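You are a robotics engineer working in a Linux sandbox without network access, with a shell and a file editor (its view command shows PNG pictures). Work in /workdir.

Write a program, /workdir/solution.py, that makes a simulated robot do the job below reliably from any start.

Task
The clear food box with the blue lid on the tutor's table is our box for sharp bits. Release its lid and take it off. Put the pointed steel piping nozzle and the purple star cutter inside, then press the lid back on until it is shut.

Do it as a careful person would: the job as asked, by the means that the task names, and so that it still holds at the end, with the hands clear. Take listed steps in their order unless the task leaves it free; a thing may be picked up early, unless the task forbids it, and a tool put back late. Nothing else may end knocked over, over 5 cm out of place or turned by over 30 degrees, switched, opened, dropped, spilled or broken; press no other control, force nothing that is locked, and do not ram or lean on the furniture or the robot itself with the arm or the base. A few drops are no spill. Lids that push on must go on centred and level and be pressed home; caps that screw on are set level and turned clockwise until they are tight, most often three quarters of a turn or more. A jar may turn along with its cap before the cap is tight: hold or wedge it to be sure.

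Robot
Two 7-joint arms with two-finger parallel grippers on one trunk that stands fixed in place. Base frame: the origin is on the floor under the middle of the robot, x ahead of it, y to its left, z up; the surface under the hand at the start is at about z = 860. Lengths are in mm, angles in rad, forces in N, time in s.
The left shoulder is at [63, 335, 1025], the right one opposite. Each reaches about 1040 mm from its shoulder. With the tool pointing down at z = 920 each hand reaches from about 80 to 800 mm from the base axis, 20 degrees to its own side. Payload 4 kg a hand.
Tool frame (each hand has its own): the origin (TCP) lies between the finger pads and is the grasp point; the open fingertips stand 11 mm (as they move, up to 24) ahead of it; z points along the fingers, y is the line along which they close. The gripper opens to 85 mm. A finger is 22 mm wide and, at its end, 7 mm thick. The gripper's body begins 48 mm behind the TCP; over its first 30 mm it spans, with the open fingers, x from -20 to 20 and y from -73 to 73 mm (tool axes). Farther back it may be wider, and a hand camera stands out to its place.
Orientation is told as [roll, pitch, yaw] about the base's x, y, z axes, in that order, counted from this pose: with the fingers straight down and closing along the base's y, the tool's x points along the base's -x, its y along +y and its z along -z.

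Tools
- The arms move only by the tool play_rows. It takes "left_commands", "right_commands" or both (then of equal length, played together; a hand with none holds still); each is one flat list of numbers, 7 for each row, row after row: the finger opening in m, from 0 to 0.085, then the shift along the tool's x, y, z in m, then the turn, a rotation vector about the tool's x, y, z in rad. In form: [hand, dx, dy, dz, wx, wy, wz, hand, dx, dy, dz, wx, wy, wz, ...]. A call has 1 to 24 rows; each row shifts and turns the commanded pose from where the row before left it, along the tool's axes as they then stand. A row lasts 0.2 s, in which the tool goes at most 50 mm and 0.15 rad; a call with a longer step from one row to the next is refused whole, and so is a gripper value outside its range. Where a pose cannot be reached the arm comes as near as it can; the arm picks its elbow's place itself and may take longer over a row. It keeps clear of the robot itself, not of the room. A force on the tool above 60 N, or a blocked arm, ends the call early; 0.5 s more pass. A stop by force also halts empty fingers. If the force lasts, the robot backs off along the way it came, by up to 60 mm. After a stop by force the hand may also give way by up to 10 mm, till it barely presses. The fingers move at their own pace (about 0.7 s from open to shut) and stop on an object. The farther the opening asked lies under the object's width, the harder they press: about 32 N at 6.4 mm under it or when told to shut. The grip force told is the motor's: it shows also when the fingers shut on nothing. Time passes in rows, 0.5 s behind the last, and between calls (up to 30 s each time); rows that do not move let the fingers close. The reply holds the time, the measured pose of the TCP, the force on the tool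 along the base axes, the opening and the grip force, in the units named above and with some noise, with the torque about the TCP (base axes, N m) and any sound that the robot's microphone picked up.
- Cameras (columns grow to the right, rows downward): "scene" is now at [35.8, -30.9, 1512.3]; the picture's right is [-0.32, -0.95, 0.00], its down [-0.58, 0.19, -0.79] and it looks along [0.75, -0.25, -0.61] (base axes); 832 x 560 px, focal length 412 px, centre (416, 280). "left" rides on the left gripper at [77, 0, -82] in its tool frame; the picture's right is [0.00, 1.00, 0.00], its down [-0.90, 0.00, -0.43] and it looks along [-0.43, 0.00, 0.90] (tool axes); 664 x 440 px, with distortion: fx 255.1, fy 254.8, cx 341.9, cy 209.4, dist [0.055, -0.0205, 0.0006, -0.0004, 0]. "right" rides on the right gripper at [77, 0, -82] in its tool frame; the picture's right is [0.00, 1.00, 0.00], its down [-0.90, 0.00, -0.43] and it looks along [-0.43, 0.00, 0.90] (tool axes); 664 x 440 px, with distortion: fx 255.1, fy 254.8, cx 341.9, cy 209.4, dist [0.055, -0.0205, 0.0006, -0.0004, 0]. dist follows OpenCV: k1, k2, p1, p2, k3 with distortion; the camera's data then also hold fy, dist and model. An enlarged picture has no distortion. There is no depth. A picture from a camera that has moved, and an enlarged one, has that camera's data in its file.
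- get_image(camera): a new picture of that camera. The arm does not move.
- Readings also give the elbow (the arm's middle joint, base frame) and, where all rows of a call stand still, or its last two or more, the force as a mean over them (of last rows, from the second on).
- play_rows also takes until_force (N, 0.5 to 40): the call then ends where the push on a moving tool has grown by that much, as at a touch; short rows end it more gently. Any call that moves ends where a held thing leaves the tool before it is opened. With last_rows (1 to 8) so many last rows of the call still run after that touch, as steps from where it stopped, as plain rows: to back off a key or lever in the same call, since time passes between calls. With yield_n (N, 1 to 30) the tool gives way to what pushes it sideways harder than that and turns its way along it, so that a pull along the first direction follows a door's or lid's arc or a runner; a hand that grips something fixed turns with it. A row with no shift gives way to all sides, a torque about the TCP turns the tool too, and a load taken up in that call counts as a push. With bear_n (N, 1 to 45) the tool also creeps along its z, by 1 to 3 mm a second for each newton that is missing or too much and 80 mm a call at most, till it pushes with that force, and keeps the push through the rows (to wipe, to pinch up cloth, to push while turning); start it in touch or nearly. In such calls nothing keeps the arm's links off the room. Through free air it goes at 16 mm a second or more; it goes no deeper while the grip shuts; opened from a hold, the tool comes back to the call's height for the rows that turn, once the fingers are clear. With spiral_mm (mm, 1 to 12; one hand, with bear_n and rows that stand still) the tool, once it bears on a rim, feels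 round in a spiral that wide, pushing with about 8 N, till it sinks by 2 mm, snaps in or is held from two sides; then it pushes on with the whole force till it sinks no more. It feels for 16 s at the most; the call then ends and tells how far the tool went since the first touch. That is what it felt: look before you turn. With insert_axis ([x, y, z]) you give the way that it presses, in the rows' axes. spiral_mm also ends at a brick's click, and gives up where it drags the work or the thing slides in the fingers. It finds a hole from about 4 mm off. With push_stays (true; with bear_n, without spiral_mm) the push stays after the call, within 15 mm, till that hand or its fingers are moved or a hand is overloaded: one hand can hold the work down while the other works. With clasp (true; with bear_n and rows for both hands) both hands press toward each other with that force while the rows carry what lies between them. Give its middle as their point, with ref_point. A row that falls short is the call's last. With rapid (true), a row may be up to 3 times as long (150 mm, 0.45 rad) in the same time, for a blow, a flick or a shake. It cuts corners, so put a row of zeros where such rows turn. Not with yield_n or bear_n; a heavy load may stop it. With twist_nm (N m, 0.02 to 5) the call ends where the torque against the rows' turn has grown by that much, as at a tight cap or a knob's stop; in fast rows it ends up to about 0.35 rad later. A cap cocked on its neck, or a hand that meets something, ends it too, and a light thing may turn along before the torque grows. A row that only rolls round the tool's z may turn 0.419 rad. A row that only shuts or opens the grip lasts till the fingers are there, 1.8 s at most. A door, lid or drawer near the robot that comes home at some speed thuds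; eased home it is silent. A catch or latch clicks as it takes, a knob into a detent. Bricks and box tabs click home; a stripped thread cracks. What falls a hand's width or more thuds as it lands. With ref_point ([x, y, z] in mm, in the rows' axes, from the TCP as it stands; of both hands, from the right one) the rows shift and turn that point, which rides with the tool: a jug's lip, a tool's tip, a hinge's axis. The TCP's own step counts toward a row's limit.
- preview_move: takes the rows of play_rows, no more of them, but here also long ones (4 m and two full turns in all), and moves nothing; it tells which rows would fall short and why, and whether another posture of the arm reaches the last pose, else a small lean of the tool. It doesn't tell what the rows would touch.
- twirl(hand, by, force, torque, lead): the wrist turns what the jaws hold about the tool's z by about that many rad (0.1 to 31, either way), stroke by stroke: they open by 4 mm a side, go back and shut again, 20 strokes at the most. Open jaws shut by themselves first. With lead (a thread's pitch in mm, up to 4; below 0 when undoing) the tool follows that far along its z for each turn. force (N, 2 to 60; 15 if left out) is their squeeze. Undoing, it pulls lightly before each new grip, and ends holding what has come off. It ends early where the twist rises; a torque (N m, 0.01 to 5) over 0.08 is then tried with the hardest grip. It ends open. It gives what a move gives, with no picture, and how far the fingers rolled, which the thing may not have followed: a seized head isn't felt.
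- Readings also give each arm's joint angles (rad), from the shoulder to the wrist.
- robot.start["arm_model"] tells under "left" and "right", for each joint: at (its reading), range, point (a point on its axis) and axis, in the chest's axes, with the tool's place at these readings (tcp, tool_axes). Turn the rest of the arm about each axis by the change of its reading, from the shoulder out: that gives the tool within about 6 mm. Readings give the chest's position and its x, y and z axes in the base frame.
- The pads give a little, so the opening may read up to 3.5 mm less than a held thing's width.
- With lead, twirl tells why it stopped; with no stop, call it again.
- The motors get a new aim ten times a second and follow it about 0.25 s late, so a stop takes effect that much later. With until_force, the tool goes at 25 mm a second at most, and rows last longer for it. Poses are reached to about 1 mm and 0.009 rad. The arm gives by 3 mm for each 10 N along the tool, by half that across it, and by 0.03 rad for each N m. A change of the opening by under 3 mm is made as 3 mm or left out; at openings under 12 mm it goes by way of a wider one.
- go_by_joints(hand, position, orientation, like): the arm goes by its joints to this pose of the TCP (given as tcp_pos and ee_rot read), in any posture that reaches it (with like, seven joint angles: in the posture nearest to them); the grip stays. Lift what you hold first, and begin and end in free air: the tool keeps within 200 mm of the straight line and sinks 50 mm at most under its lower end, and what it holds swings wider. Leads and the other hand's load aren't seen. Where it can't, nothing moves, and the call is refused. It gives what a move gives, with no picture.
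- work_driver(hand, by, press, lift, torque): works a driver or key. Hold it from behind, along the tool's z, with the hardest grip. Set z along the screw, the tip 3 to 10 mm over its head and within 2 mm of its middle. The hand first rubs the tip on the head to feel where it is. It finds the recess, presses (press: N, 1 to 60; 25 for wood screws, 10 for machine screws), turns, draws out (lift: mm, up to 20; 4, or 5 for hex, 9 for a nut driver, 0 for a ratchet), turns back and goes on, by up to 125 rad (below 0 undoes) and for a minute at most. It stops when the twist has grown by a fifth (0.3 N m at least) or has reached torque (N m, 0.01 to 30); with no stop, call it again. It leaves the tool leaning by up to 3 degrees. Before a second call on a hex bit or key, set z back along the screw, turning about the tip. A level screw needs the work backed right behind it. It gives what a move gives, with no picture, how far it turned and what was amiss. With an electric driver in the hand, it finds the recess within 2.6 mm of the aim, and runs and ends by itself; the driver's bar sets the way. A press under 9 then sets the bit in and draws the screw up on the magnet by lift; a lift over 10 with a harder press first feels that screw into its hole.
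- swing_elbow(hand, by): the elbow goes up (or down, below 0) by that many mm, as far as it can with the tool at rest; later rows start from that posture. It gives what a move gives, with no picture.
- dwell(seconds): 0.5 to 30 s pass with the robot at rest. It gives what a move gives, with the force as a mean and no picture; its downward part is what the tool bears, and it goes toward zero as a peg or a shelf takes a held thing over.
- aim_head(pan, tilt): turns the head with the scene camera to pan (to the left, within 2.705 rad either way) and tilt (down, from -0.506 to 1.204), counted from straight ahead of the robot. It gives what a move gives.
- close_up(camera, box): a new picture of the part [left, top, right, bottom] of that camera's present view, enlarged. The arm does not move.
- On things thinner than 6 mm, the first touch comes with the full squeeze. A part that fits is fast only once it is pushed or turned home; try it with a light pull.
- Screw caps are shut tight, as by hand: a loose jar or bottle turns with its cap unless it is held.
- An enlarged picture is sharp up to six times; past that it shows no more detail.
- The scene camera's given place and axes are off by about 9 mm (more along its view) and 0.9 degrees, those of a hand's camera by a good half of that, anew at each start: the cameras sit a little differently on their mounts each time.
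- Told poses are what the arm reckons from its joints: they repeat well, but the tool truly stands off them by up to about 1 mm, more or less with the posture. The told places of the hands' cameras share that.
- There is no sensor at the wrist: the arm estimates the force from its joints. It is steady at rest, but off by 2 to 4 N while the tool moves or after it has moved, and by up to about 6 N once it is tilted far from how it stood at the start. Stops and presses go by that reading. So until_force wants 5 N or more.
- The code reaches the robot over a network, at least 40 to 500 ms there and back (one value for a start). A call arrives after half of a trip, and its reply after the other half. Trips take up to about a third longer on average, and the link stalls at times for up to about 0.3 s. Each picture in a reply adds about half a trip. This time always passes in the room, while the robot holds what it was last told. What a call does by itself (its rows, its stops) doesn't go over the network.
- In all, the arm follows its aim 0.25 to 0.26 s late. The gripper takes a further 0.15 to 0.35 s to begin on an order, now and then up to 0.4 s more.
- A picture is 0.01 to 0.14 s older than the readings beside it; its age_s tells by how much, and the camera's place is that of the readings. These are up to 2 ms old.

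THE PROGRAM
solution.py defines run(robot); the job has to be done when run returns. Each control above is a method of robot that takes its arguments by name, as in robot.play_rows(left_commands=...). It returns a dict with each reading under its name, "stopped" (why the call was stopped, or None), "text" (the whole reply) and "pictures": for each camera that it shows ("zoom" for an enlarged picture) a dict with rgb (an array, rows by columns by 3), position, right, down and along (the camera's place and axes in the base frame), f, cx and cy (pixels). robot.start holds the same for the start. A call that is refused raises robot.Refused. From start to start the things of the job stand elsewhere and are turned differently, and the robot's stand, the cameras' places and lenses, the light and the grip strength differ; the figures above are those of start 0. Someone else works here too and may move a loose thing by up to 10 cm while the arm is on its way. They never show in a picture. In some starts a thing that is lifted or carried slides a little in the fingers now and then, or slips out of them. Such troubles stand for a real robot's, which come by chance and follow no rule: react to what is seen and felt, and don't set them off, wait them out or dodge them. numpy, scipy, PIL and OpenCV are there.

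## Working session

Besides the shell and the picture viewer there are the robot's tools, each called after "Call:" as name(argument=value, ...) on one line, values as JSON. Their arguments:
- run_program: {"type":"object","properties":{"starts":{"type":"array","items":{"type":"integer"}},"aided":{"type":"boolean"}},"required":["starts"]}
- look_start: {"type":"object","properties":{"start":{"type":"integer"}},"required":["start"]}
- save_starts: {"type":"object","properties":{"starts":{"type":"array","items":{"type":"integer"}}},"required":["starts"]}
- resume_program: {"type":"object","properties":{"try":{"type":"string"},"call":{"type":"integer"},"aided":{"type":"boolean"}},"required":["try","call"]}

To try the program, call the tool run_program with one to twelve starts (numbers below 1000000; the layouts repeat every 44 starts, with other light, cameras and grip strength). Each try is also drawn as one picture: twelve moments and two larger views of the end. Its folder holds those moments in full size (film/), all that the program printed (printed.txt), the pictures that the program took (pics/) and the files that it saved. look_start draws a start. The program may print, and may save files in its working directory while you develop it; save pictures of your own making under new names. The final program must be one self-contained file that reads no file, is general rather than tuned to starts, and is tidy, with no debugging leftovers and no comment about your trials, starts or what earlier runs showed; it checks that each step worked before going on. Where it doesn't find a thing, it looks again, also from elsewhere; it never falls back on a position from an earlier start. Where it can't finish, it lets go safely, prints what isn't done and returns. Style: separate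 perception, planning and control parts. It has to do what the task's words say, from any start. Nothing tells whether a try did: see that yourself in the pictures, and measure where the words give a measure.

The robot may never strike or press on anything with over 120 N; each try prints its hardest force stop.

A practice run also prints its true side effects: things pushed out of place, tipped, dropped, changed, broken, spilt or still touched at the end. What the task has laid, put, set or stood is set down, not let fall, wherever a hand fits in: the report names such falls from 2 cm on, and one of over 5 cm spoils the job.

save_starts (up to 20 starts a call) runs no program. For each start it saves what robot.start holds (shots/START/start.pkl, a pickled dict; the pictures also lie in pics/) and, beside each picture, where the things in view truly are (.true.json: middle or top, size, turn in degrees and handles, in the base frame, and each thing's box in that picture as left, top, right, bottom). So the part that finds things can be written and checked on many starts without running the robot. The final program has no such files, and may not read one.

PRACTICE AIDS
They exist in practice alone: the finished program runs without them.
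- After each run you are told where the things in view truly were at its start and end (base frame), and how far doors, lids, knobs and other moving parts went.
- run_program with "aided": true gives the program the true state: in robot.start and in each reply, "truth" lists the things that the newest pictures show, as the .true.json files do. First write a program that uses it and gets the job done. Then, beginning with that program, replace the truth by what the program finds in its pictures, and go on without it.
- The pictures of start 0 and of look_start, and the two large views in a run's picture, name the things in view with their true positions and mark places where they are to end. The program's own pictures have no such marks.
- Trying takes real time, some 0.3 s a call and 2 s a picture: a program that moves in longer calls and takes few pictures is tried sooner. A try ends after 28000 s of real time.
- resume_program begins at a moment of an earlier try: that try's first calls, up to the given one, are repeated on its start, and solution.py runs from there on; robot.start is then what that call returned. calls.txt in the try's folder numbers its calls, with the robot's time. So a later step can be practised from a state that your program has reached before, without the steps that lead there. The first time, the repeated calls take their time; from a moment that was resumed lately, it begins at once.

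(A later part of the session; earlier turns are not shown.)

```bash
cd /workdir && ./lg 051_start123 200 | grep -v 'fit ' | grep -v '#[0-9]* go_b' | cut -c1-175 | awk '$1>60 && $1<260' | head -100
```

```text
  63.2    #29 play r 19  [590.0, -266.7, 1066.0] [-0.237, 0.124, 2.028] F [0.0, -1.3, -0.2] gap 85.2  
  65.7    #32 play r 3  [609.4, -267.2, 993.0] [-0.237, 0.124, 2.028] F [0.9, -1.6, 1.7] gap 85.2  
  71.3    #34 play r 19  [609.3, -266.7, 993.3] [0.241, 0.126, -2.03] F [0.2, -2.1, -0.6] gap 85.2  
  78.3 >> survey #40
  78.3  =  lid scene (630.1 -268.2 911.0 y89.8 t0.0)  truth ([630.0, -267.0, 919.0], 90.0, 0, 71)
  78.3  =  nozzle scene (467.4 -25.1 860.0 y0.0 t0.0)  truth ([467.0, -25.0, 881.0], 169.0, 0, 78)
  78.3  =  star scene (670.1 -422.5 860.0 y38.0 t0.0)  truth ([668.0, -420.0, 870.0], -178.0, 0, 78)
  78.3 >> open_box #44
  90.3  -  plan right cost 2.0 (637.3 -268.7 860.0 y81.2 t0.0) [-0.8, 1.01, -0.5, 1.12, -0.57, 1.46, 2.04] [-0.81, 1.02, -0.53, 1.12, -0.55, 1.46, 2.02]
  90.3  =  lid right (630.4 -268.6 911.0 y90.0 t0.0)  truth ([630.0, -267.0, 919.0], 90.0, 0, 90)
  93.3    #48 play r 4  [620.5, -383.5, 914.7] [0.009, 1.054, -1.712] F [0.2, -2.3, 0.1] gap 85.2  
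  93.3  =  lid right (630.7 -268.3 911.0 y89.9 t0.0)  truth ([630.0, -267.0, 919.0], 90.0, 0, 93)
  95.7    #51 play r 1  [620.9, -384.9, 915.6] [-0.005, 1.044, -1.725] F [-0.4, -2.5, -0.4] gap 85.2  
  96.7    #52 play r 1  [619.2, -384.0, 915.4] [0.007, 1.054, -1.714] F [0.8, -1.6, -0.2] gap 85.2  
 100.0    #53 play r 13  [629.4, -328.2, 882.8] [-0.005, 1.054, -1.728] F [0.8, -1.6, 0.1] gap 85.2  
 101.8    #54 play r 1  [629.3, -328.7, 883.1] [-0.005, 1.054, -1.73] F [0.7, -1.7, 0.1] gap 76.8  
 103.4    #55 play l 1  [358.1, 579.7, 1221.6] [0.0, 0.141, -2.442] F [0.5, -0.6, 0.9] gap 40.4  ['heard: pop']
 110.4  -  plan left cost 0.8 None [1.06, 0.99, -0.5, 1.03, 1.46, 1.32, -0.26] [1.06, 0.99, -0.5, 1.03, 1.45, 1.32, -0.26]
 110.4  =  lid left (627.5 -257.2 911.0 y102.7 t0.0)  truth ([627.0, -258.0, 921.0], 102.0, 1, 110)
 112.7    #60 play l 1  [506.0, -268.4, 975.1] [-0.969, 0.002, 1.571] F [0.9, 1.0, 3.5] gap 40.4  
 115.0  -  plan left cost 1.5 None [1.18, 1.21, -0.5, 0.52, 1.43, 1.57, -0.12] [1.19, 1.2, -0.44, 0.52, 1.38, 1.56, -0.12]
 115.0  =  lid left (627.6 -256.3 911.0 y102.4 t0.0)  truth ([627.0, -258.0, 921.0], 102.0, 1, 115)
 117.7    #64 play l 3  [535.6, -277.1, 955.7] [-0.97, 0.004, 1.791] F [0.4, -0.2, 3.4] gap 40.4  
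 118.6    #65 play l 1  [536.0, -276.6, 956.1] [-0.974, -0.005, 1.782] F [0.5, 0.2, 1.7] gap 40.4  
 121.3    #66 play l 10  [571.0, -268.3, 929.0] [-0.972, -0.005, 1.791] F [0.4, 0.6, 3.6] gap 40.4  
 122.8    #67 play l 1  [571.7, -267.9, 929.7] [-0.974, 0.002, 1.791] F [0.3, 0.7, 4.4] gap 20.4  
 124.0    #68 play l 2  [571.2, -268.0, 931.0] [-0.969, 0.002, 1.791] F [-0.7, 0.9, 3.4] gap 20.4  
 125.0    #69 play l 2  [571.0, -268.0, 933.8] [-0.971, 0.002, 1.791] F [-0.6, 0.4, 2.4] gap 20.4  
 126.2    #70 play l 2  [571.2, -267.8, 934.9] [-0.965, -0.002, 1.789] F [-0.4, -0.2, -1.3] gap 20.4  
 127.2    #71 play l 2  [571.7, -267.8, 936.9] [-0.965, -0.004, 1.789] F [-0.6, -0.6, -2.8] gap 20.4  
 128.4    #72 play l 2  [572.3, -267.1, 940.1] [-0.965, -0.007, 1.791] F [1.9, -0.4, -3.6] gap 20.4  
 129.6    #73 play l 2  [572.2, -267.4, 940.9] [-0.967, -0.009, 1.792] F [2.9, 2.5, -5.4] gap 20.4  
 129.6 PRINT Trouble: the lid has not let go.
 129.6 >> let_go #73
 131.5    #74 play l 24 {'until_force': 5.0} [572.3, -267.6, 930.8] [-0.976, 0.004, 1.799] F [0.6, 2.7, 3.3] gap 20.4 STOP stopped in row 6 (left hand): the force on the tool 
 132.8    #75 play l 24 {'until_force': 5.0} [572.0, -267.8, 929.7] [-0.979, 0.002, 1.796] F [0.8, 3.7, 4.8] gap 20.4 STOP stopped in row 3 (left hand): the force on the tool 
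 134.1    #76 play l 1  [571.0, -268.4, 929.5] [-0.97, 0.0, 1.787] F [0.2, 0.9, 2.9] gap 29.2  
 137.5    #77 play l 13  [518.5, -279.5, 965.9] [-0.972, 0.0, 1.787] F [0.3, -0.2, 2.9] gap 29.2  
 138.6    #78 play l 2  [518.8, -280.0, 996.4] [-0.97, 0.0, 1.788] F [0.2, 1.6, 2.2] gap 29.2  
 139.8    #79 play r 24 {'until_force': 5.0} [628.8, -330.4, 882.1] [0.005, 1.049, -1.721] F [1.0, -1.3, 1.1] gap 65.6 STOP stopped in row 2 (right hand): the force on the too
 141.0    #80 play r 24 {'until_force': 5.0} [628.8, -330.1, 881.6] [0.009, 1.045, -1.717] F [-0.8, -0.7, 0.0] gap 64.4 STOP stopped in row 2 (right hand): the force on the to
 142.3    #81 play r 1  [628.7, -330.2, 881.7] [0.009, 1.045, -1.717] F [-0.8, -0.7, 0.4] gap 73.2  
 145.6    #82 play r 13  [619.9, -386.1, 914.6] [0.009, 1.045, -1.719] F [-0.1, -1.8, -0.7] gap 73.2  
 147.0    #83 play r 3  [620.1, -386.0, 944.5] [0.01, 1.044, -1.717] F [0.0, -1.9, -1.1] gap 73.2  
 160.5 >> survey #86
 160.5  =  lid scene (628.0 -256.2 911.0 y102.8 t0.0)  truth ([627.0, -254.0, 921.0], 103.0, 0, 154)
 160.5  =  nozzle scene (467.4 -25.1 860.0 y0.0 t0.0)  truth ([467.0, -25.0, 881.0], 169.0, 0, 160)
 160.5  =  star scene (670.1 -422.5 860.0 y38.1 t0.0)  truth ([668.0, -420.0, 870.0], -178.0, 0, 160)
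 160.5 >> open_box #90
 160.5 >> make_room #90
 160.5 >> slide #90
 168.7    #91 play l 1  [357.8, 579.2, 1221.3] [-0.002, 0.141, -2.44] F [0.4, 0.4, 1.1] gap 85.2  
 176.9  -  plan left cost 1.1 (628.0 -256.2 860.0 y102.8 t0.0) [0.38, 0.76, 0.0, 1.58, -1.55, 0.79, 2.16] [0.36, 0.76, -0.04, 1.58, -1.54, 0.76, 2.17]
 176.9  =  lid left (627.1 -257.2 911.0 y103.2 t0.0)  truth ([627.0, -254.0, 921.0], 103.0, 0, 177)
 179.9    #96 play l 4  [599.7, -143.5, 916.1] [0.005, 1.051, 1.804] F [0.4, 1.2, 3.0] gap 85.2  
 180.8    #97 play l 1  [601.2, -143.2, 915.8] [0.005, 1.051, 1.804] F [0.1, 1.9, 2.7] gap 85.2  
 184.3    #98 play l 14  [613.4, -199.4, 882.7] [0.005, 1.051, 1.804] F [0.1, 1.2, 4.5] gap 85.2  
 186.3    #99 play l 1  [613.6, -199.2, 882.9] [-0.003, 1.051, 1.798] F [-0.1, 1.2, 3.4] gap 77.6  
 190.5    #100 play l 17  [613.1, -120.2, 884.0] [-0.003, 1.049, 1.798] F [0.4, 1.8, 2.8] gap 77.6  
 191.8    #101 play l 1  [613.4, -119.3, 884.3] [-0.005, 1.049, 1.796] F [0.2, 0.9, 3.4] gap 85.2  
 195.3    #102 play l 14  [600.8, -64.5, 914.8] [-0.005, 1.049, 1.796] F [0.7, 0.8, 3.5] gap 85.2  
 196.8    #103 play l 4  [596.3, -46.5, 961.1] [0.012, 1.058, 1.813] F [0.1, 1.1, 2.6] gap 85.2  
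 208.0 >> survey #107
 208.0  =  lid scene (627.4 -175.7 911.0 y103.2 t0.0)  truth ([626.0, -175.0, 921.0], 103.0, 0, 198)
 208.0  =  nozzle scene (467.4 -25.1 860.0 y0.0 t0.0)  truth ([467.0, -25.0, 881.0], 169.0, 0, 208)
 208.0  =  star scene (670.1 -422.5 860.0 y38.2 t0.0)  truth ([668.0, -420.0, 870.0], -178.0, 0, 208)
 208.0 >> open_box #111
 212.9    #112 play r 1  [358.6, -579.0, 1221.0] [0.0, 0.138, 2.44] F [0.7, -0.7, 1.0] gap 85.2  
 219.4  -  plan right cost 1.4 (629.7 -175.2 860.0 y100.3 t0.0) [-0.5, 1.19, -0.5, 0.69, -0.5, 1.75, 1.96] [-0.5, 1.2, -0.52, 0.69, -0.48, 1.75, 1.95]
 219.4  =  lid right (626.7 -175.6 911.0 y103.6 t0.0)  truth ([626.0, -175.0, 921.0], 103.0, 0, 219)
 222.4    #116 play r 4  [651.1, -290.0, 914.8] [-0.004, 1.051, -1.389] F [0.1, -2.0, 0.2] gap 85.2  
 222.4  =  lid right (626.5 -175.7 911.0 y103.5 t0.0)  truth ([626.0, -175.0, 921.0], 103.0, 0, 222)
 224.9    #119 play r 1  [650.1, -289.9, 916.1] [-0.002, 1.051, -1.389] F [1.1, -2.3, -0.6] gap 85.2  
 225.8    #120 play r 1  [650.2, -289.6, 914.9] [-0.003, 1.051, -1.391] F [1.0, -1.7, -0.3] gap 85.2  
 229.1    #121 play r 13  [640.0, -233.6, 882.3] [-0.003, 1.051, -1.381] F [0.7, -2.1, 0.3] gap 85.2  
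 231.0    #122 play r 1  [639.9, -233.8, 882.6] [0.01, 1.047, -1.37] F [0.9, -2.3, 0.0] gap 77.2  
 232.6    #123 play l 1  [357.9, 579.7, 1221.1] [0.0, 0.141, -2.44] F [0.6, -0.2, 0.9] gap 40.0  
 238.9  -  plan left cost 0.8 None [1.04, 0.99, -0.5, 1.03, 1.4, 1.5, -0.39] [1.05, 0.99, -0.48, 1.03, 1.38, 1.49, -0.39]
 238.9  =  lid left (627.0 -173.1 911.0 y104.4 t0.0)  truth ([626.0, -175.0, 921.0], 103.0, 0, 239)
 241.7    #128 play l 3  [535.3, -196.7, 955.1] [-0.965, -0.002, 1.815] F [0.4, 0.8, 2.5] gap 40.0  
 242.6    #129 play l 1  [536.0, -196.4, 955.4] [-0.974, 0.002, 1.824] F [0.3, 1.6, 1.9] gap 40.0  
 245.2    #130 play l 9  [571.9, -187.4, 928.9] [-0.965, 0.0, 1.824] F [-0.2, 0.2, 3.6] gap 40.0  
 246.6    #131 play l 1  [572.0, -187.6, 929.8] [-0.969, 0.0, 1.824] F [0.3, 0.1, 4.9] gap 20.4  
 247.7    #132 play l 2  [571.7, -187.6, 931.8] [-0.965, 0.0, 1.824] F [0.7, 0.9, 3.0] gap 20.4  
 248.8    #133 play l 2  [571.7, -187.7, 933.9] [-0.965, 0.0, 1.824] F [0.6, 1.4, 2.7] gap 20.4  
 249.9    #134 play l 2  [571.7, -187.3, 935.3] [-0.963, -0.001, 1.824] F [1.0, 1.1, 0.3] gap 20.4  
 251.0    #135 play l 2  [571.7, -187.5, 937.4] [-0.962, -0.002, 1.822] F [0.8, 0.3, -1.5] gap 20.4  
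 252.1    #136 play l 2  [572.0, -187.8, 939.9] [-0.96, -0.003, 1.82] F [0.5, -0.4, -4.7] gap 20.4  
 253.2    #137 play l 2  [571.8, -187.4, 941.6] [-0.96, -0.007, 1.822] F [0.6, -0.2, -6.8] gap 20.4  
 253.2 PRINT Trouble: the lid has not let go.
 253.2 >> let_go #137
 255.1    #138 play l 24 {'until_force': 5.0} [571.9, -187.5, 930.3] [-0.974, -0.002, 1.824] F [-0.3, -0.8, 3.3] gap 20.4 STOP stopped in row 6 (left hand): the force on the t
 256.4    #139 play l 24 {'until_force': 5.0} [571.7, -187.7, 929.8] [-0.978, -0.003, 1.825] F [-0.6, -0.4, 4.8] gap 20.4 STOP stopped in row 3 (left hand): the force on the t
 257.7    #140 play l 1  [571.8, -187.6, 929.6] [-0.967, 0.002, 1.826] F [0.2, 1.1, 3.2] gap 29.2  
```

```bash
cd /workdir && ./lg 051_start123 200 | grep -v 'fit ' | grep -v '#[0-9]* go_b' | cut -c1-175 | awk '$1>260' | grep -E "heard|PRINT|>>|plan|=  (lid|box)|gap [67][0-9]" | cut -c1-150 | head -70; ls runs/051_start123/film; sed -n 53,58p runs/051_start123/calls.txt
```

```text
 263.3    #143 play r 24 {'until_force': 5.0} [639.8, -234.1, 882.0] [0.017, 1.047, -1.363] F [-0.3, -2.0, -0.1] gap 77.2 STOP stopped in row 2 (right
 264.5    #144 play r 24 {'until_force': 5.0} [639.9, -234.1, 882.0] [0.017, 1.045, -1.363] F [-0.8, -2.0, 0.3] gap 77.2 STOP stopped in row 2 (right 
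 283.6 >> survey #150
 283.6  =  lid scene (625.1 -176.6 911.0 y101.7 t0.0)  truth ([626.0, -174.0, 921.0], 104.0, 0, 277)
 283.6 >> open_box #154
 294.3  -  plan right cost 1.2 (625.1 -176.6 860.0 y101.7 t0.0) [-0.49, 1.2, -0.5, 0.65, -0.49, 1.79, 1.96] [-0.5, 1.22, -0.54, 0.65, -0.46, 1.78, 1.9
 294.3  =  lid right (626.6 -175.0 911.0 y104.0 t0.0)  truth ([626.0, -174.0, 921.0], 104.0, 0, 294)
 297.2  =  lid right (626.8 -175.2 911.0 y103.9 t0.0)  truth ([626.0, -174.0, 921.0], 104.0, 0, 297)
 305.7    #164 play r 1  [641.7, -233.3, 882.7] [-0.01, 1.045, -1.339] F [0.2, -2.0, 0.4] gap 77.2  
 320.1  -  plan left cost 0.9 None [1.05, 1.0, -0.5, 1.02, -1.74, -1.5, -0.38] [1.05, 0.99, -0.48, 1.02, -1.76, -1.5, -0.39]
 320.1  =  lid left (630.2 -174.6 911.0 y105.0 t0.0)  truth ([627.0, -173.0, 921.0], 104.0, 0, 320)
 334.5 PRINT Trouble: the lid has not let go.
 334.5 >> let_go #181
 346.2    #188 play r 24 {'until_force': 5.0} [642.2, -233.4, 882.3] [-0.007, 1.044, -1.335] F [0.3, -1.6, 0.8] gap 77.2 STOP stopped in row 2 (right 
 347.4    #189 play r 24 {'until_force': 5.0} [642.2, -233.4, 882.3] [-0.007, 1.044, -1.335] F [-0.1, -0.8, 0.6] gap 77.2 STOP stopped in row 2 (right
 372.2 >> survey #196
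 372.2  =  lid scene (629.0 -174.4 911.0 y103.8 t0.0)  truth ([628.0, -173.0, 921.0], 104.0, 0, 366)
 372.2 >> open_box #200
 382.5  -  plan right cost 1.5 (631.4 -173.9 860.0 y101.0 t0.0) [-0.49, 1.21, -0.5, 0.65, -0.49, 1.78, 1.95] [-0.49, 1.21, -0.52, 0.65, -0.48, 1.77, 1
 382.5  =  lid right (628.2 -174.1 911.0 y104.2 t0.0)  truth ([628.0, -173.0, 921.0], 104.0, 0, 382)
 385.4  =  lid right (628.2 -174.0 911.0 y104.2 t0.0)  truth ([628.0, -173.0, 921.0], 104.0, 0, 385)
 393.9    #210 play r 1  [642.1, -232.9, 882.7] [0.003, 1.053, -1.37] F [0.3, -1.9, -0.8] gap 77.2  
 401.7  -  plan left cost 2.8 None [1.04, 1.0, -0.5, 1.01, 1.4, 1.51, -0.38] [1.06, 1.0, -0.45, 1.0, 1.36, 1.49, -0.37]
 401.7  =  lid left (628.5 -171.2 911.0 y104.9 t0.0)  truth ([628.0, -173.0, 921.0], 104.0, 0, 402)
 416.0 PRINT Trouble: the lid has not let go.
 416.0 >> let_go #225
 426.5    #231 play r 24 {'until_force': 5.0} [641.9, -233.4, 882.8] [0.01, 1.047, -1.361] F [0.2, -2.5, 0.6] gap 77.2 STOP stopped in row 2 (right ha
 427.7    #232 play r 24 {'until_force': 5.0} [641.9, -233.4, 882.8] [0.01, 1.047, -1.361] F [0.7, -2.2, 0.5] gap 77.2 STOP stopped in row 2 (right ha
 446.7 >> survey #238
 446.7  =  lid scene (627.5 -173.8 911.0 y104.3 t0.0)  truth ([628.0, -173.0, 919.0], 104.0, 0, 440)
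 446.7 >> open_box #242
 456.8  -  plan right cost 1.5 (632.2 -172.9 860.0 y98.5 t0.0) [-0.53, 1.21, -0.5, 0.73, -0.55, 1.73, 1.98] [-0.53, 1.22, -0.52, 0.72, -0.53, 1.73, 1.
 456.8  =  lid right (627.6 -174.6 911.0 y104.4 t0.0)  truth ([628.0, -173.0, 919.0], 104.0, 0, 457)
 459.7  =  lid right (628.3 -174.1 911.0 y104.2 t0.0)  truth ([628.0, -173.0, 919.0], 104.0, 0, 460)
 468.0    #252 play r 1  [643.3, -234.0, 882.2] [0.014, 1.124, -1.415] F [0.4, -1.7, 0.5] gap 76.8  
 481.2  -  plan left cost 2.9 None [1.04, 1.0, -0.5, 1.02, -1.74, -1.51, -0.38] [1.04, 1.0, -0.5, 1.02, -1.74, -1.5, -0.38]
 481.2  =  lid left (629.6 -171.4 911.0 y106.3 t0.0)  truth ([629.0, -171.0, 919.0], 105.0, 0, 481)
 490.7    #264 play l 2  [574.1, -187.5, 935.2] [0.968, 0.0, -1.283] F [0.1, 0.6, 1.5] gap 20.8  ['heard: pop']
 497.3    #268 play r 1  [644.0, -235.5, 883.0] [0.005, 1.121, -1.427] F [1.2, -5.0, 1.1] gap 69.6  
 497.3 PRINT Trouble: the right fingers shut to 70 mm instead of 77.
 497.3 >> let_go #268
 507.6    #274 play r 24 {'until_force': 5.0} [643.1, -235.9, 882.8] [-0.007, 1.121, -1.436] F [0.2, -2.1, 0.0] gap 64.8 STOP stopped in row 2 (right 
 508.8    #275 play r 24 {'until_force': 5.0} [643.6, -236.1, 881.9] [-0.005, 1.122, -1.436] F [0.1, -1.1, -0.3] gap 64.4 STOP stopped in row 2 (right
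 510.1    #276 play r 1  [643.6, -236.0, 882.0] [-0.005, 1.121, -1.435] F [0.1, -0.9, -0.3] gap 72.4  
 513.6    #277 play r 14  [651.4, -294.4, 909.4] [-0.007, 1.121, -1.436] F [-0.8, -2.5, -1.2] gap 72.4  
 514.9    #278 play r 3  [652.3, -293.8, 940.7] [-0.003, 1.12, -1.435] F [-0.5, -0.7, -1.3] gap 72.4  
 533.8 >> survey #282
 533.8  =  lid scene (615.4 -166.6 922.7 y114.9 t16.9)  truth ([613.0, -167.0, 930.0], 115.0, 17, 527)
 533.8 >> park_lid #286
 533.8 >> slide #286
 552.8  -  plan right cost 1.7 (636.7 -169.9 860.0 y97.7 t0.0) [-0.53, 1.2, -0.5, 0.75, -0.56, 1.71, 1.98] [-0.54, 1.21, -0.52, 0.75, -0.54, 1.7, 1.97
 552.8  =  lid right (615.9 -167.1 922.0 y115.2 t17.2)  truth ([613.0, -167.0, 930.0], 115.0, 17, 553)
 562.1    #294 play r 1  [645.8, -229.7, 881.8] [-0.002, 1.12, -1.433] F [1.1, -1.6, 0.6] gap 66.8  
 562.1 PRINT Trouble: the right fingers shut to 67 mm instead of 76.
 562.1 >> let_go #294
 563.4    #295 play r 24 {'until_force': 5.0} [645.8, -229.9, 881.6] [-0.002, 1.122, -1.433] F [0.0, -2.2, 0.7] gap 66.8 STOP stopped in row 2 (right 
 564.6    #296 play r 24 {'until_force': 5.0} [645.8, -229.9, 881.5] [-0.002, 1.122, -1.433] F [0.0, -2.1, 0.5] gap 66.4 STOP stopped in row 2 (right 
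 566.4    #297 play r 1  [645.9, -228.9, 881.6] [-0.002, 1.122, -1.433] F [0.0, -2.6, 0.2] gap 74.4  
 570.0    #298 play r 14  [653.5, -286.9, 909.1] [-0.003, 1.122, -1.435] F [0.0, -0.7, -0.9] gap 74.4  
 571.2    #299 play r 2  [653.5, -287.1, 939.6] [-0.002, 1.12, -1.433] F [-1.0, -0.9, 0.1] gap 74.4  
 577.9 >> survey #300
 577.9  =  lid scene (616.8 -163.9 917.0 y117.0 t9.4)  truth ([615.0, -164.0, 925.0], 117.0, 10, 571)
 577.9 >> park_lid #304
 577.9 >> take_lid #304
 593.4  -  plan left cost 5.6 (700.0 35.0 870.0 y-70.0 t0.0) [1.23, 1.31, -0.5, 0.48, 1.56, 1.81, 2.84] [1.23, 1.31, -0.45, 0.48, 1.52, 1.8, 2.84]
 593.4  =  lid left (616.1 -162.3 916.5 y118.5 t8.1)  truth ([615.0, -164.0, 925.0], 117.0, 10, 593)
 596.5  =  lid left (617.5 -161.8 917.8 y117.2 t9.4)  truth ([615.0, -164.0, 925.0], 117.0, 10, 596)
 609.8 >> lay_lid_down left #319
 635.0 >> survey #329
 635.0  =  lid scene (696.7 32.4 870.0 y-69.1 t0.0)  truth ([697.0, 33.0, 878.0], 111.0, 0, 626)
00_0s.png
01_45s.png
02_79s.png
03_132s.png
04_184s.png
05_277s.png
06_372s.png
07_499s.png
08_562s.png
09_671s.png
10_743s.png
11_847s.png
53 100.0 s play_rows
54 101.8 s play_rows
55 103.4 s play_rows
56 107.2 s go_by_joints
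57 110.4 s go_by_joints
58 110.6 s get_image
```

```bash
cd /workdir && P=runs/051_start123/pics; ls $P/*.png | xargs -n1 basename | sed -n 24,40p | tr '\n' ' '; grep -l "heard: pop" runs/0[345]*/log.txt | wc -l; for f in runs/0[2345]*/log.txt; do awk -v f=$f '/heard: pop/{ if ($0 !~ /gap (19|20|21)\./) print f, substr($0,1,140)}' $f; done
```

```text
052_zoom.png 053_zoom.png 054_zoom.png 057_right.png 058_zoom.png 060_right.png 061_zoom.png 072_left.png 073_zoom.png 076_left.png 077_zoom.png 107_scene.png 108_zoom.png 109_zoom.png 110_zoom.png 115_left.png 116_zoom.png 99
runs/051_start123/log.txt  103.4    #55 play l 1  [358.1, 579.7, 1221.6] [0.0, 0.141, -2.442] F [0.5, -0.6, 0.9] M [0.01, 0.08, -0.09] gap 40.4  ['heard: pop']
```

```bash
cd /workdir; ls; wc -l src/*; cat build.sh; cat src/e_job.py
```

```text
__pycache__
build.sh
dev
lg
pics
py
runs
shots
solution.py
src
src_bak_039
src_bak_045
src_bak_050
start0
  181 src/a_geometry.py
  503 src/b_perception.py
  659 src/c_planning.py
  119 src/d_control.py
  594 src/e_job.py
 2056 total
#!/bin/bash
cd /workdir
cat src/[a-z]_*.py > solution.py
[ "$1" = final ] || cat dev/debug.py "$@" >> solution.py
python -m py_compile solution.py


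# =====================================================================================
# The job
# =====================================================================================

ATTEMPTS = 30


class Job:
    """Looks at the table, does the step that is due, and repeats that until the box is shut."""

    def __init__(self, robot):
        self.body = Body(robot)
        self.scene = Scene(table=upright(570, 0, TABLE_Z))
        self.eyes = Eyes(self.body, self.scene)
        self.planner = Planner(robot.start, self.body.posture)
        self.to_measure = [*HANDS, 'scene']
        self.lid_shut = True
        self.boxed = set()
        self.icing_rays = []
        self.begun = []

    def undone(self):
        steps = [f'the {name} is not in the box' for name in SHARP_BITS if name not in self.boxed]
        return steps + ['the lid is not shut'] * (not self.lid_shut)

    def work(self):
        for attempt in range(ATTEMPTS):
            self.begun = []
            try:
                self.stow()
                if self.to_measure:
                    self.measure_cameras(OUTLOOKS[attempt % len(OUTLOOKS)])
                self.survey()
                if not self.undone():
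                    return
                self.next_step()
            except Trouble as trouble:
                print(f'Trouble: {trouble}.')
                self.planner.shunned += self.begun[-1:]
                self.let_go()

    def next_step(self):
        scene = self.scene
        loose = [name for name in SHARP_BITS if name not in self.boxed]
        if self.lid_shut:
            self.open_box()
        elif over_box(scene, scene.lid) and not loose:
            self.press_lid()
        elif not lid_is_parked(scene) or any(lid_covers(scene, name) for name in loose):
            self.park_lid()
        elif loose:
            self.put_in(loose[0])
        else:
            self.put_lid_on()

    # ---------------------------------------------------------------------------------
    # Getting about

    def travel(self, hand, goal, other_arm=None):
        """Bring the empty hand to a posture."""
        stops = self.planner.way(hand, goal, self.body.openings[hand], self.scene, other_arm)
        if stops is None:
            raise Trouble(f'there is no free way for the {hand} arm')
        for stop in stops:
            now = self.body.posture(hand)
            for posture in np.linspace(now, stop, int(np.abs(stop - now)[:6].max() / 1.2) + 2)[1:]:
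                self.body.swing(hand, self.planner.arms[hand].forward(posture[None])[0][0], posture)

    def stow(self, hands=HANDS, other_arm=None):
        for hand in hands:
            if np.abs(self.body.posture(hand) - STOWED).max() > 0.15:
                self.travel(hand, STOWED, other_arm)

    def begin(self, plan, other_arm=None):
        """Go to the first pose of a plan, with the other arm out of the way unless it is at work."""
        if plan is None:
            raise Trouble('no hand has a free route')
        self.begun.append(plan.poses[0])
        if other_arm is None:
            self.stow([other_hand(plan.hand)])
        self.body.jaws(plan.hand, plan.opening)
        self.travel(plan.hand, plan.postures[0], other_arm)
        return plan

    def approach(self, name, make_plan, leeways=(10,), other_arm=None):
        """Go to a thing and look at it. Returns the plan, set right by what the hand's camera sees.

        Each look, the second from close by, has to agree with the one before within its leeway:
        the thing may be on the move.
        """
        for _ in range(4):
            planned, tipped = getattr(self.scene, name), self.scene.tipped
            plan = self.begin(make_plan(), other_arm)
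            poses, self.icing_rays = plan.poses.copy(), []
            for look, leeway in enumerate(leeways):
                expected = getattr(self.scene, name)
                if look:
                    self.body.move(plan.hand, poses[look], STEADY)
                if not self.locate(name, self.eyes.look(plan.hand)):
                    raise Trouble(f'the {plan.hand} hand does not see the {name}')
                distance, angle = apart(expected, getattr(self.scene, name))
                if distance > leeway or angle > 0.2 or tipped != self.scene.tipped:
                    self.body.move(plan.hand, plan.poses[0])
                    break
                poses[:4] = getattr(self.scene, name) @ inverse(planned) @ plan.poses[:4]
            else:
                return replace(plan, poses=poses)
        raise Trouble(f'the {name} does not stay in its place')

    def draw_back(self, plan):
        """Leave a thing the way the hand came to it."""
        for tool, pace in zip(plan.poses[1::-1], (SLOW, STEADY)):
            self.body.move(plan.hand, shift(*plan.slide) @ tool, pace)

    def let_go(self):
        """Set down whatever is held, and draw the hands back from the table."""
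        for hand in sorted(HANDS, key=self.body.gap):
            try:
                if self.body.holds(hand):
                    self.body.feel(hand, raised(self.body.tool(hand), -150), SLOW)
                    self.body.jaws(hand, min(self.body.gap(hand) + 8, WIDE_OPEN))
                tool = self.body.tool(hand)
                if tool[2, 3] < TABLE_Z + 110:
                    self.body.move(hand, tool @ shift(z=-65), SLOW)
                    self.body.move(hand, raised(self.body.tool(hand), 30), STEADY)
            except Trouble as trouble:
                print(f'Trouble while letting go: {trouble}.')

    # ---------------------------------------------------------------------------------
    # Looking

    def find_table(self):
        for pan in (0, 0.2, -0.2):
            self.body.call('aim_head', pan=pan, tilt=0.88)
            view = self.eyes.look('scene')
            table = find_table(view, self.scene.table)
            if table is not None:
                self.scene.table = table
                return
        raise Trouble('the table is not seen')

    def measure_cameras(self, outlook):
        """Find out how each camera sits on its mount, with the shut lid as the mark."""
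        self.find_table()
        self.survey(('lid',))
        while self.to_measure[0] != 'scene':
            self.measure_hand_camera(self.to_measure[0], outlook)
            self.to_measure.pop(0)
        self.stow()
        sighting = self.eyes.lid(self.eyes.look('scene'), LID_SHUT_Z, ANYHOW)
        if sighting is not None:
            self.eyes.mounts['scene'] = solve_mount([sighting], self.scene.lid, [0.3, 0.3, 0.003],
                                                    [7, 7, 11] + [0.01] * 3, 15.0)[0]
        self.to_measure.pop(0)
        self.find_table()

    def measure_hand_camera(self, hand, outlook):
        stances = [(150, -1.1), (150, 1.1), (75, 1.1), (75, -1.1)]
        plan = self.planner.views(self.scene, self.scene.lid[:3, 3] + 10 * UP, stances, [hand], outlook)
        sightings = []
        for tool in self.begin(plan).poses[:len(stances)]:
            self.body.move(hand, tool)
            sightings.append(self.eyes.lid(self.eyes.look(hand), LID_SHUT_Z, ANYHOW))
        if None in sightings:
            raise Trouble(f'the {hand} hand does not see the lid')
        guess = levelled(sightings[-1].pose, LID_SHUT_Z)
        mount, lid, misfit = solve_mount(sightings, guess, [30, 30, 0.2], [6, 6, 8] + [0.01] * 3)
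        if misfit > 3:
            raise Trouble(f'the views of the {hand} hand do not agree')
        self.eyes.mounts[hand] = mount
        self.scene.lid, self.scene.box = lid, levelled(lid, 0)

    def survey(self, names=('lid', 'box', *SHARP_BITS)):
        """Look from the head for everything that matters; what is not seen, the hands look for."""
        scene, view = self.scene, self.eyes.look('scene')
        for name, found in [('cake', find_cake(view, scene.table)), ('cookie', find_cookie(view, scene.table))]:
            if found is not None:
                setattr(scene, name, found)
        missing = []
        for name in names:
            covered = name == 'box' and (self.lid_shut or not lid_is_parked(scene))
            if not (covered or name in self.boxed or self.locate(name, view)):
                missing.append(name)
        for name in missing:
            if not lid_covers(scene, name):
                self.search(name)

    def search(self, name):
        """Look for a thing with the hands' cameras: where it was last seen, then all over the table."""
        last = getattr(self.scene, name)
        places = apply(self.scene.table, cuboid([200, 40, -120], [0, 280, -280], [0]))
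        looks = [(last[:3, 3], outlook) for outlook in OUTLOOKS[:2] if last is not None]
        looks += [(place, outlook) for outlook in OUTLOOKS[:2] for place in places]
        if not any(self.look_for(name, place, 190, HANDS, outlook) for place, outlook in looks):
            raise Trouble(f'the {name} is not to be found')

    def look_for(self, name, place, distance, hands, outlook):
        """Point a hand's camera at a place. Returns whether it sees the thing."""
        plan = self.planner.views(self.scene, place, [(distance, 0)], hands, outlook)
        return plan is not None and self.locate(name, self.eyes.look(self.begin(plan).hand))

    def locate(self, name, view):
        """Look for a thing in a picture and note its pose. Returns whether it was seen."""
        found = getattr(self, 'locate_' + name)(view)
        if found is None:
            return False
        last = getattr(self.scene, name)
        if last is not None and name != 'nozzle':
            flat_star = name == 'star' and name not in self.scene.tipped
            found = turned_like(found, last, 5 if flat_star else 2)
        if name == 'box':
            for bit in self.boxed:
                setattr(self.scene, bit, found @ inverse(last) @ getattr(self.scene, bit))
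        setattr(self.scene, name, found)
        if name == 'lid' and (self.lid_shut or lid_is_seated(found)):
            self.scene.box = levelled(found, 0)
        return True

    def locate_lid(self, view):
        if self.lid_shut:
            trusted = view.camera in HANDS and not self.to_measure
            sighting = self.eyes.lid(view, LID_SHUT_Z, ON_A_LEVEL if trusted else ANYHOW)
            return sighting and on_level(sighting, LID_SHUT_Z)
        sighting = self.eyes.lid(view, np.clip(self.scene.lid[2, 3] - TABLE_Z, 20, 50), ANYHOW)
        if sighting and lid_is_parked(replace(self.scene, lid=sighting.pose)):
            return on_level(sighting, LID_PARKED_Z)
        return sighting and sighting.pose

    def locate_box(self, view):
        """The head sees the clear box less well than the hands; it only tells if the box was moved."""
        found = self.eyes.box(view, self.scene.box)
        if found is not None and view.camera == 'scene':
            distance, angle = apart(found, self.scene.box)
            return self.scene.box if distance < 8 and angle < 0.1 else found
        return found

    def ground_along(self, name, ray):
        """How high over the table the ground is on which a sharp bit is seen along a ray."""
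        on_lid = LID_PARKED_Z + LID_DISH_Z
        if lid_is_parked(self.scene) and over_lid(self.scene, pose(at_height(ray, TABLE_Z + on_lid + 10)), -4):
            return on_lid
        return BOX_FLOOR_Z * (name in self.boxed)

    def locate_star(self, view):
        seen = self.eyes.star(view, partial(self.ground_along, 'star'))
        if seen is None:
            return None
        self.note_tipped('star', seen[1])
        return seen[0]

    def note_tipped(self, name, tipped):
        self.scene.tipped = self.scene.tipped | {name} if tipped else self.scene.tipped - {name}

    def locate_nozzle(self, view):
        """Two looks from one hand tell the icing's height, and so whether the nozzle stands or lies."""
        seen = self.eyes.icing(view)
        if seen is None:
            return None
        near, ray = seen
        floor = TABLE_Z + self.ground_along('nozzle', ray)
        self.icing_rays = [*self.icing_rays, ray][-2:] if view.camera in HANDS else []
        if len(self.icing_rays) == 2:
            icing, miss = meeting_point(self.icing_rays)
            if miss < 2.5 and 0 < icing[2] - floor < ICING_Z + 10:
                self.note_tipped('nozzle', icing[2] - floor < (ICING_Z + LYING_ICING_Z) / 2)
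        if 'nozzle' in self.scene.tipped:
            return lying_nozzle(near, at_height(ray, floor + LYING_ICING_Z))
        return upright(*at_height(ray, floor + ICING_Z)[:2], floor)

    def lid_in_hand(self, hand, grip):
        """The tool's pose in the frame of the lid that it holds. Glare can feign a slight turn of it."""
        view, guess = self.eyes.look(hand), self.body.tool(hand) @ inverse(grip)
        sighting = fit_lid(view, guess, ANYHOW)
        if abs(yaw_of(inverse(guess) @ sighting.pose)) < 0.055:
            sighting = fit_lid(view, guess, UNTURNED)
        if sighting.support < 0.3:
            raise Trouble('the lid is not seen in the hand')
        return inverse(sighting.pose) @ self.body.tool(hand)

    # ---------------------------------------------------------------------------------
    # The lid

    def open_box(self):
        """One hand holds the box down while the other lifts the lid's edge until it lets go."""
        body, planner, scene = self.body, self.planner, self.scene
        if planner.opening(scene) is None:
            self.make_room()
            return
        hold = self.approach('lid', lambda: (planner.opening(scene) or [None])[0], (10, 6))
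        holder, lifter = hold.hand, other_hand(hold.hand)
        self.hold_box(hold)
        width, holding_arm = body.gap(holder), planner.arm_balls(holder, body.posture(holder))

        pinch = self.approach('lid', lambda: planner.pinch(scene, lifter, holding_arm), other_arm=holding_arm)
        self.pinch_lid(pinch)
        lid = self.pop_lid(lifter, pinch.grip)
        if abs(body.gap(holder) - width) > 3:
            raise Trouble('the box has slipped from the hand that holds it')

        # The lid would jam on a box that cannot give way while it is unhooked.
        body.jaws(holder, WIDE_OPEN)
        lifted = self.unhook_lid(lifter, lid, pinch.grip)
        body.grip(holder, width, 6)
        if body.feel(lifter, lifted, SLOW, 10.0):
            raise Trouble('the lid has not come off')
        self.lid_shut = False

        body.jaws(holder, WIDE_OPEN)
        self.draw_back(hold)
        self.stow([holder], planner.arm_balls(lifter, body.posture(lifter)))
        self.lay_lid_down(lifter, pinch.grip)

    def hold_box(self, plan):
        self.body.move(plan.hand, plan.poses[1], STEADY, exactly=True)
        self.body.move(plan.hand, plan.poses[2], SLOW)
        self.body.grip(plan.hand, 76, 6)

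    def pinch_lid(self, plan):
        """Pinch the edge of the lid on the box; deeper in if the lower finger misses the skirt."""
        body, hand, inwards = self.body, plan.hand, (plan.poses[2] @ inverse(plan.grip))[:3, 1]
        body.sounds.clear()
        for deeper in (1, 4):
            beside, pinching = shift(*(deeper * inwards)) @ plan.poses[1:3]
            body.move(hand, beside, STEADY, exactly=True)
            body.move(hand, pinching, SLOW)
            body.jaws(hand, 0)
            if abs(body.gap(hand) - 21) < 4:
                return
            body.jaws(hand, 40)
        raise Trouble('the fingers miss the edge of the lid')

    def pop_lid(self, hand, grip):
        """Pull the pinched edge up little by little until the lid pops. Returns where it rests."""
        body = self.body
        shut = body.tool(hand) @ inverse(grip)
        for _ in range(6 if self.lid_shut else 3):
            if 'pop' not in body.sounds:
                body.move(hand, raised(body.tool(hand), 2.5), CREEPING)
        self.lid_shut &= 'pop' not in body.sounds
        if self.lid_shut:
            raise Trouble('the lid has not let go')
        return raised(shut, LID_RESTING_Z - LID_SHUT_Z)

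    def unhook_lid(self, hand, lid, grip):
        """Tip the pinched lid and draw it back from the rim. Returns the pose to lift it to."""
        tipped, drawn_back, lifted = unhooking(lid) @ grip
        self.body.move(hand, tipped, SLOW)
        self.body.move(hand, drawn_back, SLOW)
        return lifted

    def make_room(self):
        """Set aside a sharp bit that is in the way of the hands that open the box."""
        for names in (['nozzle'], ['star'], SHARP_BITS):
            plans = self.planner.opening(replace(self.scene, **dict.fromkeys(names)))
            if plans:
                hands = np.vstack([swept(plan.poses[None], hand_balls(WIDE_OPEN))[0][0] for plan in plans])
                self.set_aside(min(names, key=lambda name: apart(getattr(self.scene, name), self.scene.box)[0]),
                               keep_free=hands)
                return
        self.slide(self.planner.opening)

    def touch_lid(self, plan):
        self.body.jaws(plan.hand, 0)
        self.body.move(plan.hand, plan.poses[1], STEADY)
        if not self.body.feel(plan.hand, raised(plan.poses[2], -12)):
            raise Trouble('the fingertips do not feel the lid')

    def slide(self, route):
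        """Slide the lid or the box over the table, so that a route that is wanted becomes possible."""
        body, scene, closed = self.body, self.scene, over_box(self.scene, self.scene.lid)
        name = 'lid' if not closed and self.planner.slide(scene, 'lid', route) else 'box'
        plan = self.approach('lid' if closed else name, lambda: self.planner.slide(scene, name, route))
        if name == 'lid':
            self.touch_lid(plan)
            body.drag(plan.hand, plan.slide)
        else:
            self.hold_box(plan)
            body.move(plan.hand, raised(shift(*plan.slide) @ plan.poses[2], 1), SLOW)
            body.jaws(plan.hand, WIDE_OPEN)
        for thing in moving_with(scene, name):
            setattr(scene, thing, shift(*plan.slide) @ getattr(scene, thing))
        self.draw_back(plan)

    def prepare_route(self, name):
        """No route takes a thing to the box: lay it down in a better place, or slide the lid or the box."""
        planner = self.planner
        if not planner.halfway(self.scene, name):
            self.slide(lambda scene: planner.to_box(scene, name) or planner.halfway(scene, name))
        elif name == 'lid':
            self.park_lid(near=self.scene.box)
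        else:
            self.set_aside(name, near=self.scene.box)

    def take_lid(self, make_plan):
        """Slide one finger under the loose lid's skirt, pinch the edge and lift it."""
        body, parked = self.body, lid_is_parked(self.scene)
        plan = self.approach('lid', make_plan, (10,) if parked else (15, 10))
        hand, under = plan.hand, under_skirt(self.scene.lid, plan.poses[2])
        beside = plan.poses[1] @ inverse(plan.poses[2]) @ under
        body.move(hand, raised(beside, 2), STEADY, exactly=True)
        body.move(hand, raised(beside, -2), CREEPING)
        body.move(hand, under, CREEPING)
        body.grip(hand, 21, 4)
        lifted = raised(body.tool(hand), 12)
        if not lid_is_parked(self.scene):
            lifted = self.unhook_lid(hand, body.tool(hand) @ inverse(plan.grip), plan.grip)
        body.move(hand, lifted, SLOW)
        return plan

    def park_lid(self, **wishes):
        parking = partial(self.planner.aside, name='lid', **wishes)
        if lid_leans(self.scene):
            self.slide(lid_is_parked)
        elif parking(self.scene) is None:
            self.slide(parking)
        else:
            plan = self.take_lid(lambda: parking(self.scene))
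            self.lay_lid_down(plan.hand, plan.grip, **wishes)

    def route_from_here(self, route, name, hand, held):
        """A route for a thing as it sits in the fingers, or None."""
        setattr(self.scene, name, self.body.tool(hand) @ inverse(held))
        return route(self.scene, name, [hand], held)

    def lay_lid_down(self, hand, grip, **wishes):
        """Set the lid down level; if it hangs too far for that, with its far edge first."""
        body, parking = self.body, partial(self.planner.aside, **wishes)
        plan = self.route_from_here(parking, 'lid', hand, self.lid_in_hand(hand, grip))
        if plan is None:
            body.move(hand, raised(body.tool(hand), 30), STEADY)
            plan = self.route_from_here(parking, 'lid', hand, grip)
            if plan is None:
                raise Trouble('there is no free route for the lid')
            plan.poses[3:5] = raised(plan.poses[3:5], 30)
        self.carry(plan)
        if not body.feel(hand, raised(plan.poses[5], 12), SLOW, 8.0):
            body.feel(hand, raised(plan.poses[5], -1))
        body.jaws(hand, LID_JAWS, step_of(lid_jaws_shift(body.tool(hand))))
        self.leave_lid(hand, plan.spot)

    def leave_lid(self, hand, spot):
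        """Draw the lower finger out from under the lid's skirt."""
        self.scene.lid = spot
        self.body.move(hand, spot @ shift(y=-20, z=1) @ inverse(spot) @ self.body.tool(hand), 2 * CREEPING)
        self.body.move(hand, self.body.tool(hand) @ shift(z=-75), STEADY)

    def put_lid_on(self):
        scene, closing = self.scene, partial(self.planner.to_box, self.scene, 'lid')
        plan = closing()
        if plan is None:
            self.prepare_route('lid')
            return
        rim = scene.box[:3, 3] + RIM_Z * UP
        if not any(self.look_for('box', rim, 100, [hand], outlook)
                   for hand in (plan.hand, other_hand(plan.hand)) for outlook in OUTLOOKS):
            raise Trouble('the open box is not seen')
        plan = self.take_lid(lambda: closing([plan.hand]) or closing())
        brought = self.bring_lid(plan.hand, plan.grip)
        if not (brought and self.hook_lid(brought)):
            self.lay_lid_down(plan.hand, plan.grip)
            raise Trouble('the lid has not gone onto the box')

    def bring_lid(self, hand, grip):
        """Carry the lid over the box, by a new route whenever it slides in the fingers.

        Returns the last plan with the grip as it now is, or None if there is no route.
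        """
        held = self.lid_in_hand(hand, grip)
        for _ in range(3):
            plan = self.route_from_here(self.planner.to_box, 'lid', hand, held)
            if plan is None:
                break
            self.carry(plan)
            held = self.lid_in_hand(hand, held)
            if apart(held, plan.grip)[1] < 0.06:
                return replace(plan, grip=held)
        return None

    def hook_lid(self, plan):
        """Lower the lid's near edge in front of the rim and seat it. Returns whether it went down."""
        body, hand = self.body, plan.hand
        for aside in (0, 2.5, -2.5):
            seat = plan.spot @ shift(x=aside)
            over, hooked = hooking(seat)[:2] @ plan.grip
            body.move(hand, raised(over, -10), SLOW, exactly=True)
            if not body.feel(hand, hooked) or apart(body.tool(hand), hooked)[0] < 3:
                self.seat_lid(hand, seat, plan.grip)
                return True
            body.move(hand, raised(body.tool(hand), 10), SLOW)
        return False

    def seat_lid(self, hand, seat, held):
        """Push the hooked lid snug, lower its far edge and let go of it."""
        body, stages = self.body, hooking(seat)[1:] @ held
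        body.trace(hand, stages[:-1], [CREEPING, 2 * CREEPING, 2 * CREEPING])
        body.feel(hand, stages[-1])
        seat = levelled(body.tool(hand) @ inverse(held), LID_RESTING_Z)
        self.scene.box = levelled(seat, 0)
        body.jaws(hand, LID_JAWS)
        self.leave_lid(hand, seat)

    def press_lid(self):
        """Press the lid's middle with shut fingers until it snaps home."""
        body, scene = self.body, self.scene
        plan = self.approach('lid', lambda: self.planner.press(scene))
        if not lid_is_seated(scene.lid, 0.09):
            self.park_lid()
            return
        self.touch_lid(plan)
        body.press(plan.hand, 34.0)
        self.lid_shut = 'snap' in body.sounds
        self.draw_back(plan)
        if not self.lid_shut:
            self.open_box()

    # ---------------------------------------------------------------------------------
    # The sharp bits

    def take(self, name, make_plan):
        body = self.body
        plan = self.approach(name, make_plan, (10, 4))
        body.move(plan.hand, plan.poses[1], SLOW)
        body.feel(plan.hand, plan.poses[2], SLOW, 8.0)
        body.grip(plan.hand, grips_for(name, self.scene).width, 6)
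        return plan

    def carry(self, plan):
        for tool in plan.poses[3:5]:
            self.body.move(plan.hand, tool, STEADY)
            if not self.body.holds(plan.hand):
                raise Trouble(f'the {plan.hand} hand lost what it held')

    def set_down(self, name, plan, floor):
        """Lower a thing until it touches, let go of it and draw back upwards."""
        body, hand = self.body, plan.hand
        down = raised(plan.poses[5], TABLE_Z + floor - plan.spot[2, 3])
        body.move(hand, plan.poses[4], SLOW, exactly=True)
        if not body.feel(hand, raised(down, 12), SLOW):
            body.feel(hand, raised(down, -1.5))
        if body.tool(hand)[2, 3] - down[2, 3] > 30:
            body.move(hand, plan.poses[4], SLOW)
            return False
        body.jaws(hand, body.gap(hand) + 6)
        body.move(hand, plan.poses[6], SLOW)
        setattr(self.scene, name, levelled(plan.spot, floor))
        return True

    def set_aside(self, name, **wishes):
        plan = self.take(name, lambda: self.planner.aside(self.scene, name, **wishes))
        self.carry(plan)
        if not self.set_down(name, plan, 0):
            raise Trouble(f'something is in the way under the {name}')

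    def put_in(self, name):
        scene, planner = self.scene, self.planner
        if over_box(scene, getattr(scene, name), 12):
            self.search(name)
            if over_box(scene, getattr(scene, name)):
                self.boxed.add(name)
                return
        if planner.to_box(scene, name) is None:
            self.prepare_route(name)
            return
        plan = self.take(name, lambda: planner.to_box(scene, name))
        for _ in range(3):
            planned = scene.box
            self.carry(plan)
            if not self.locate('box', self.eyes.look(plan.hand)):
                self.locate('box', self.eyes.look('scene'))
            moved = scene.box @ inverse(planned)
            close = apart(planned, scene.box)[0] < 10
            if close and self.set_down(name, replace(plan, poses=moved @ plan.poses, spot=moved @ plan.spot),
                                       BOX_FLOOR_Z):
                break
            plan = self.route_from_here(planner.to_box, name, plan.hand, plan.grip)
            if plan is None:
                raise Trouble(f'there is no free route for the {name}')
        else:
            raise Trouble(f'the {name} does not go into the box')
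        self.boxed.add(name)
        self.icing_rays = []
        view = self.eyes.look(plan.hand)
        self.locate('box', view)
        if not (self.locate(name, view) and over_box(scene, getattr(scene, name), 5)):
            self.boxed.remove(name)


def run(robot):
    job = Job(robot)
    job.work()
    undone = job.undone()
    print('Not done: ' + ', '.join(undone) + '.' if undone else 'Done: both sharp bits are in the shut box.')
```

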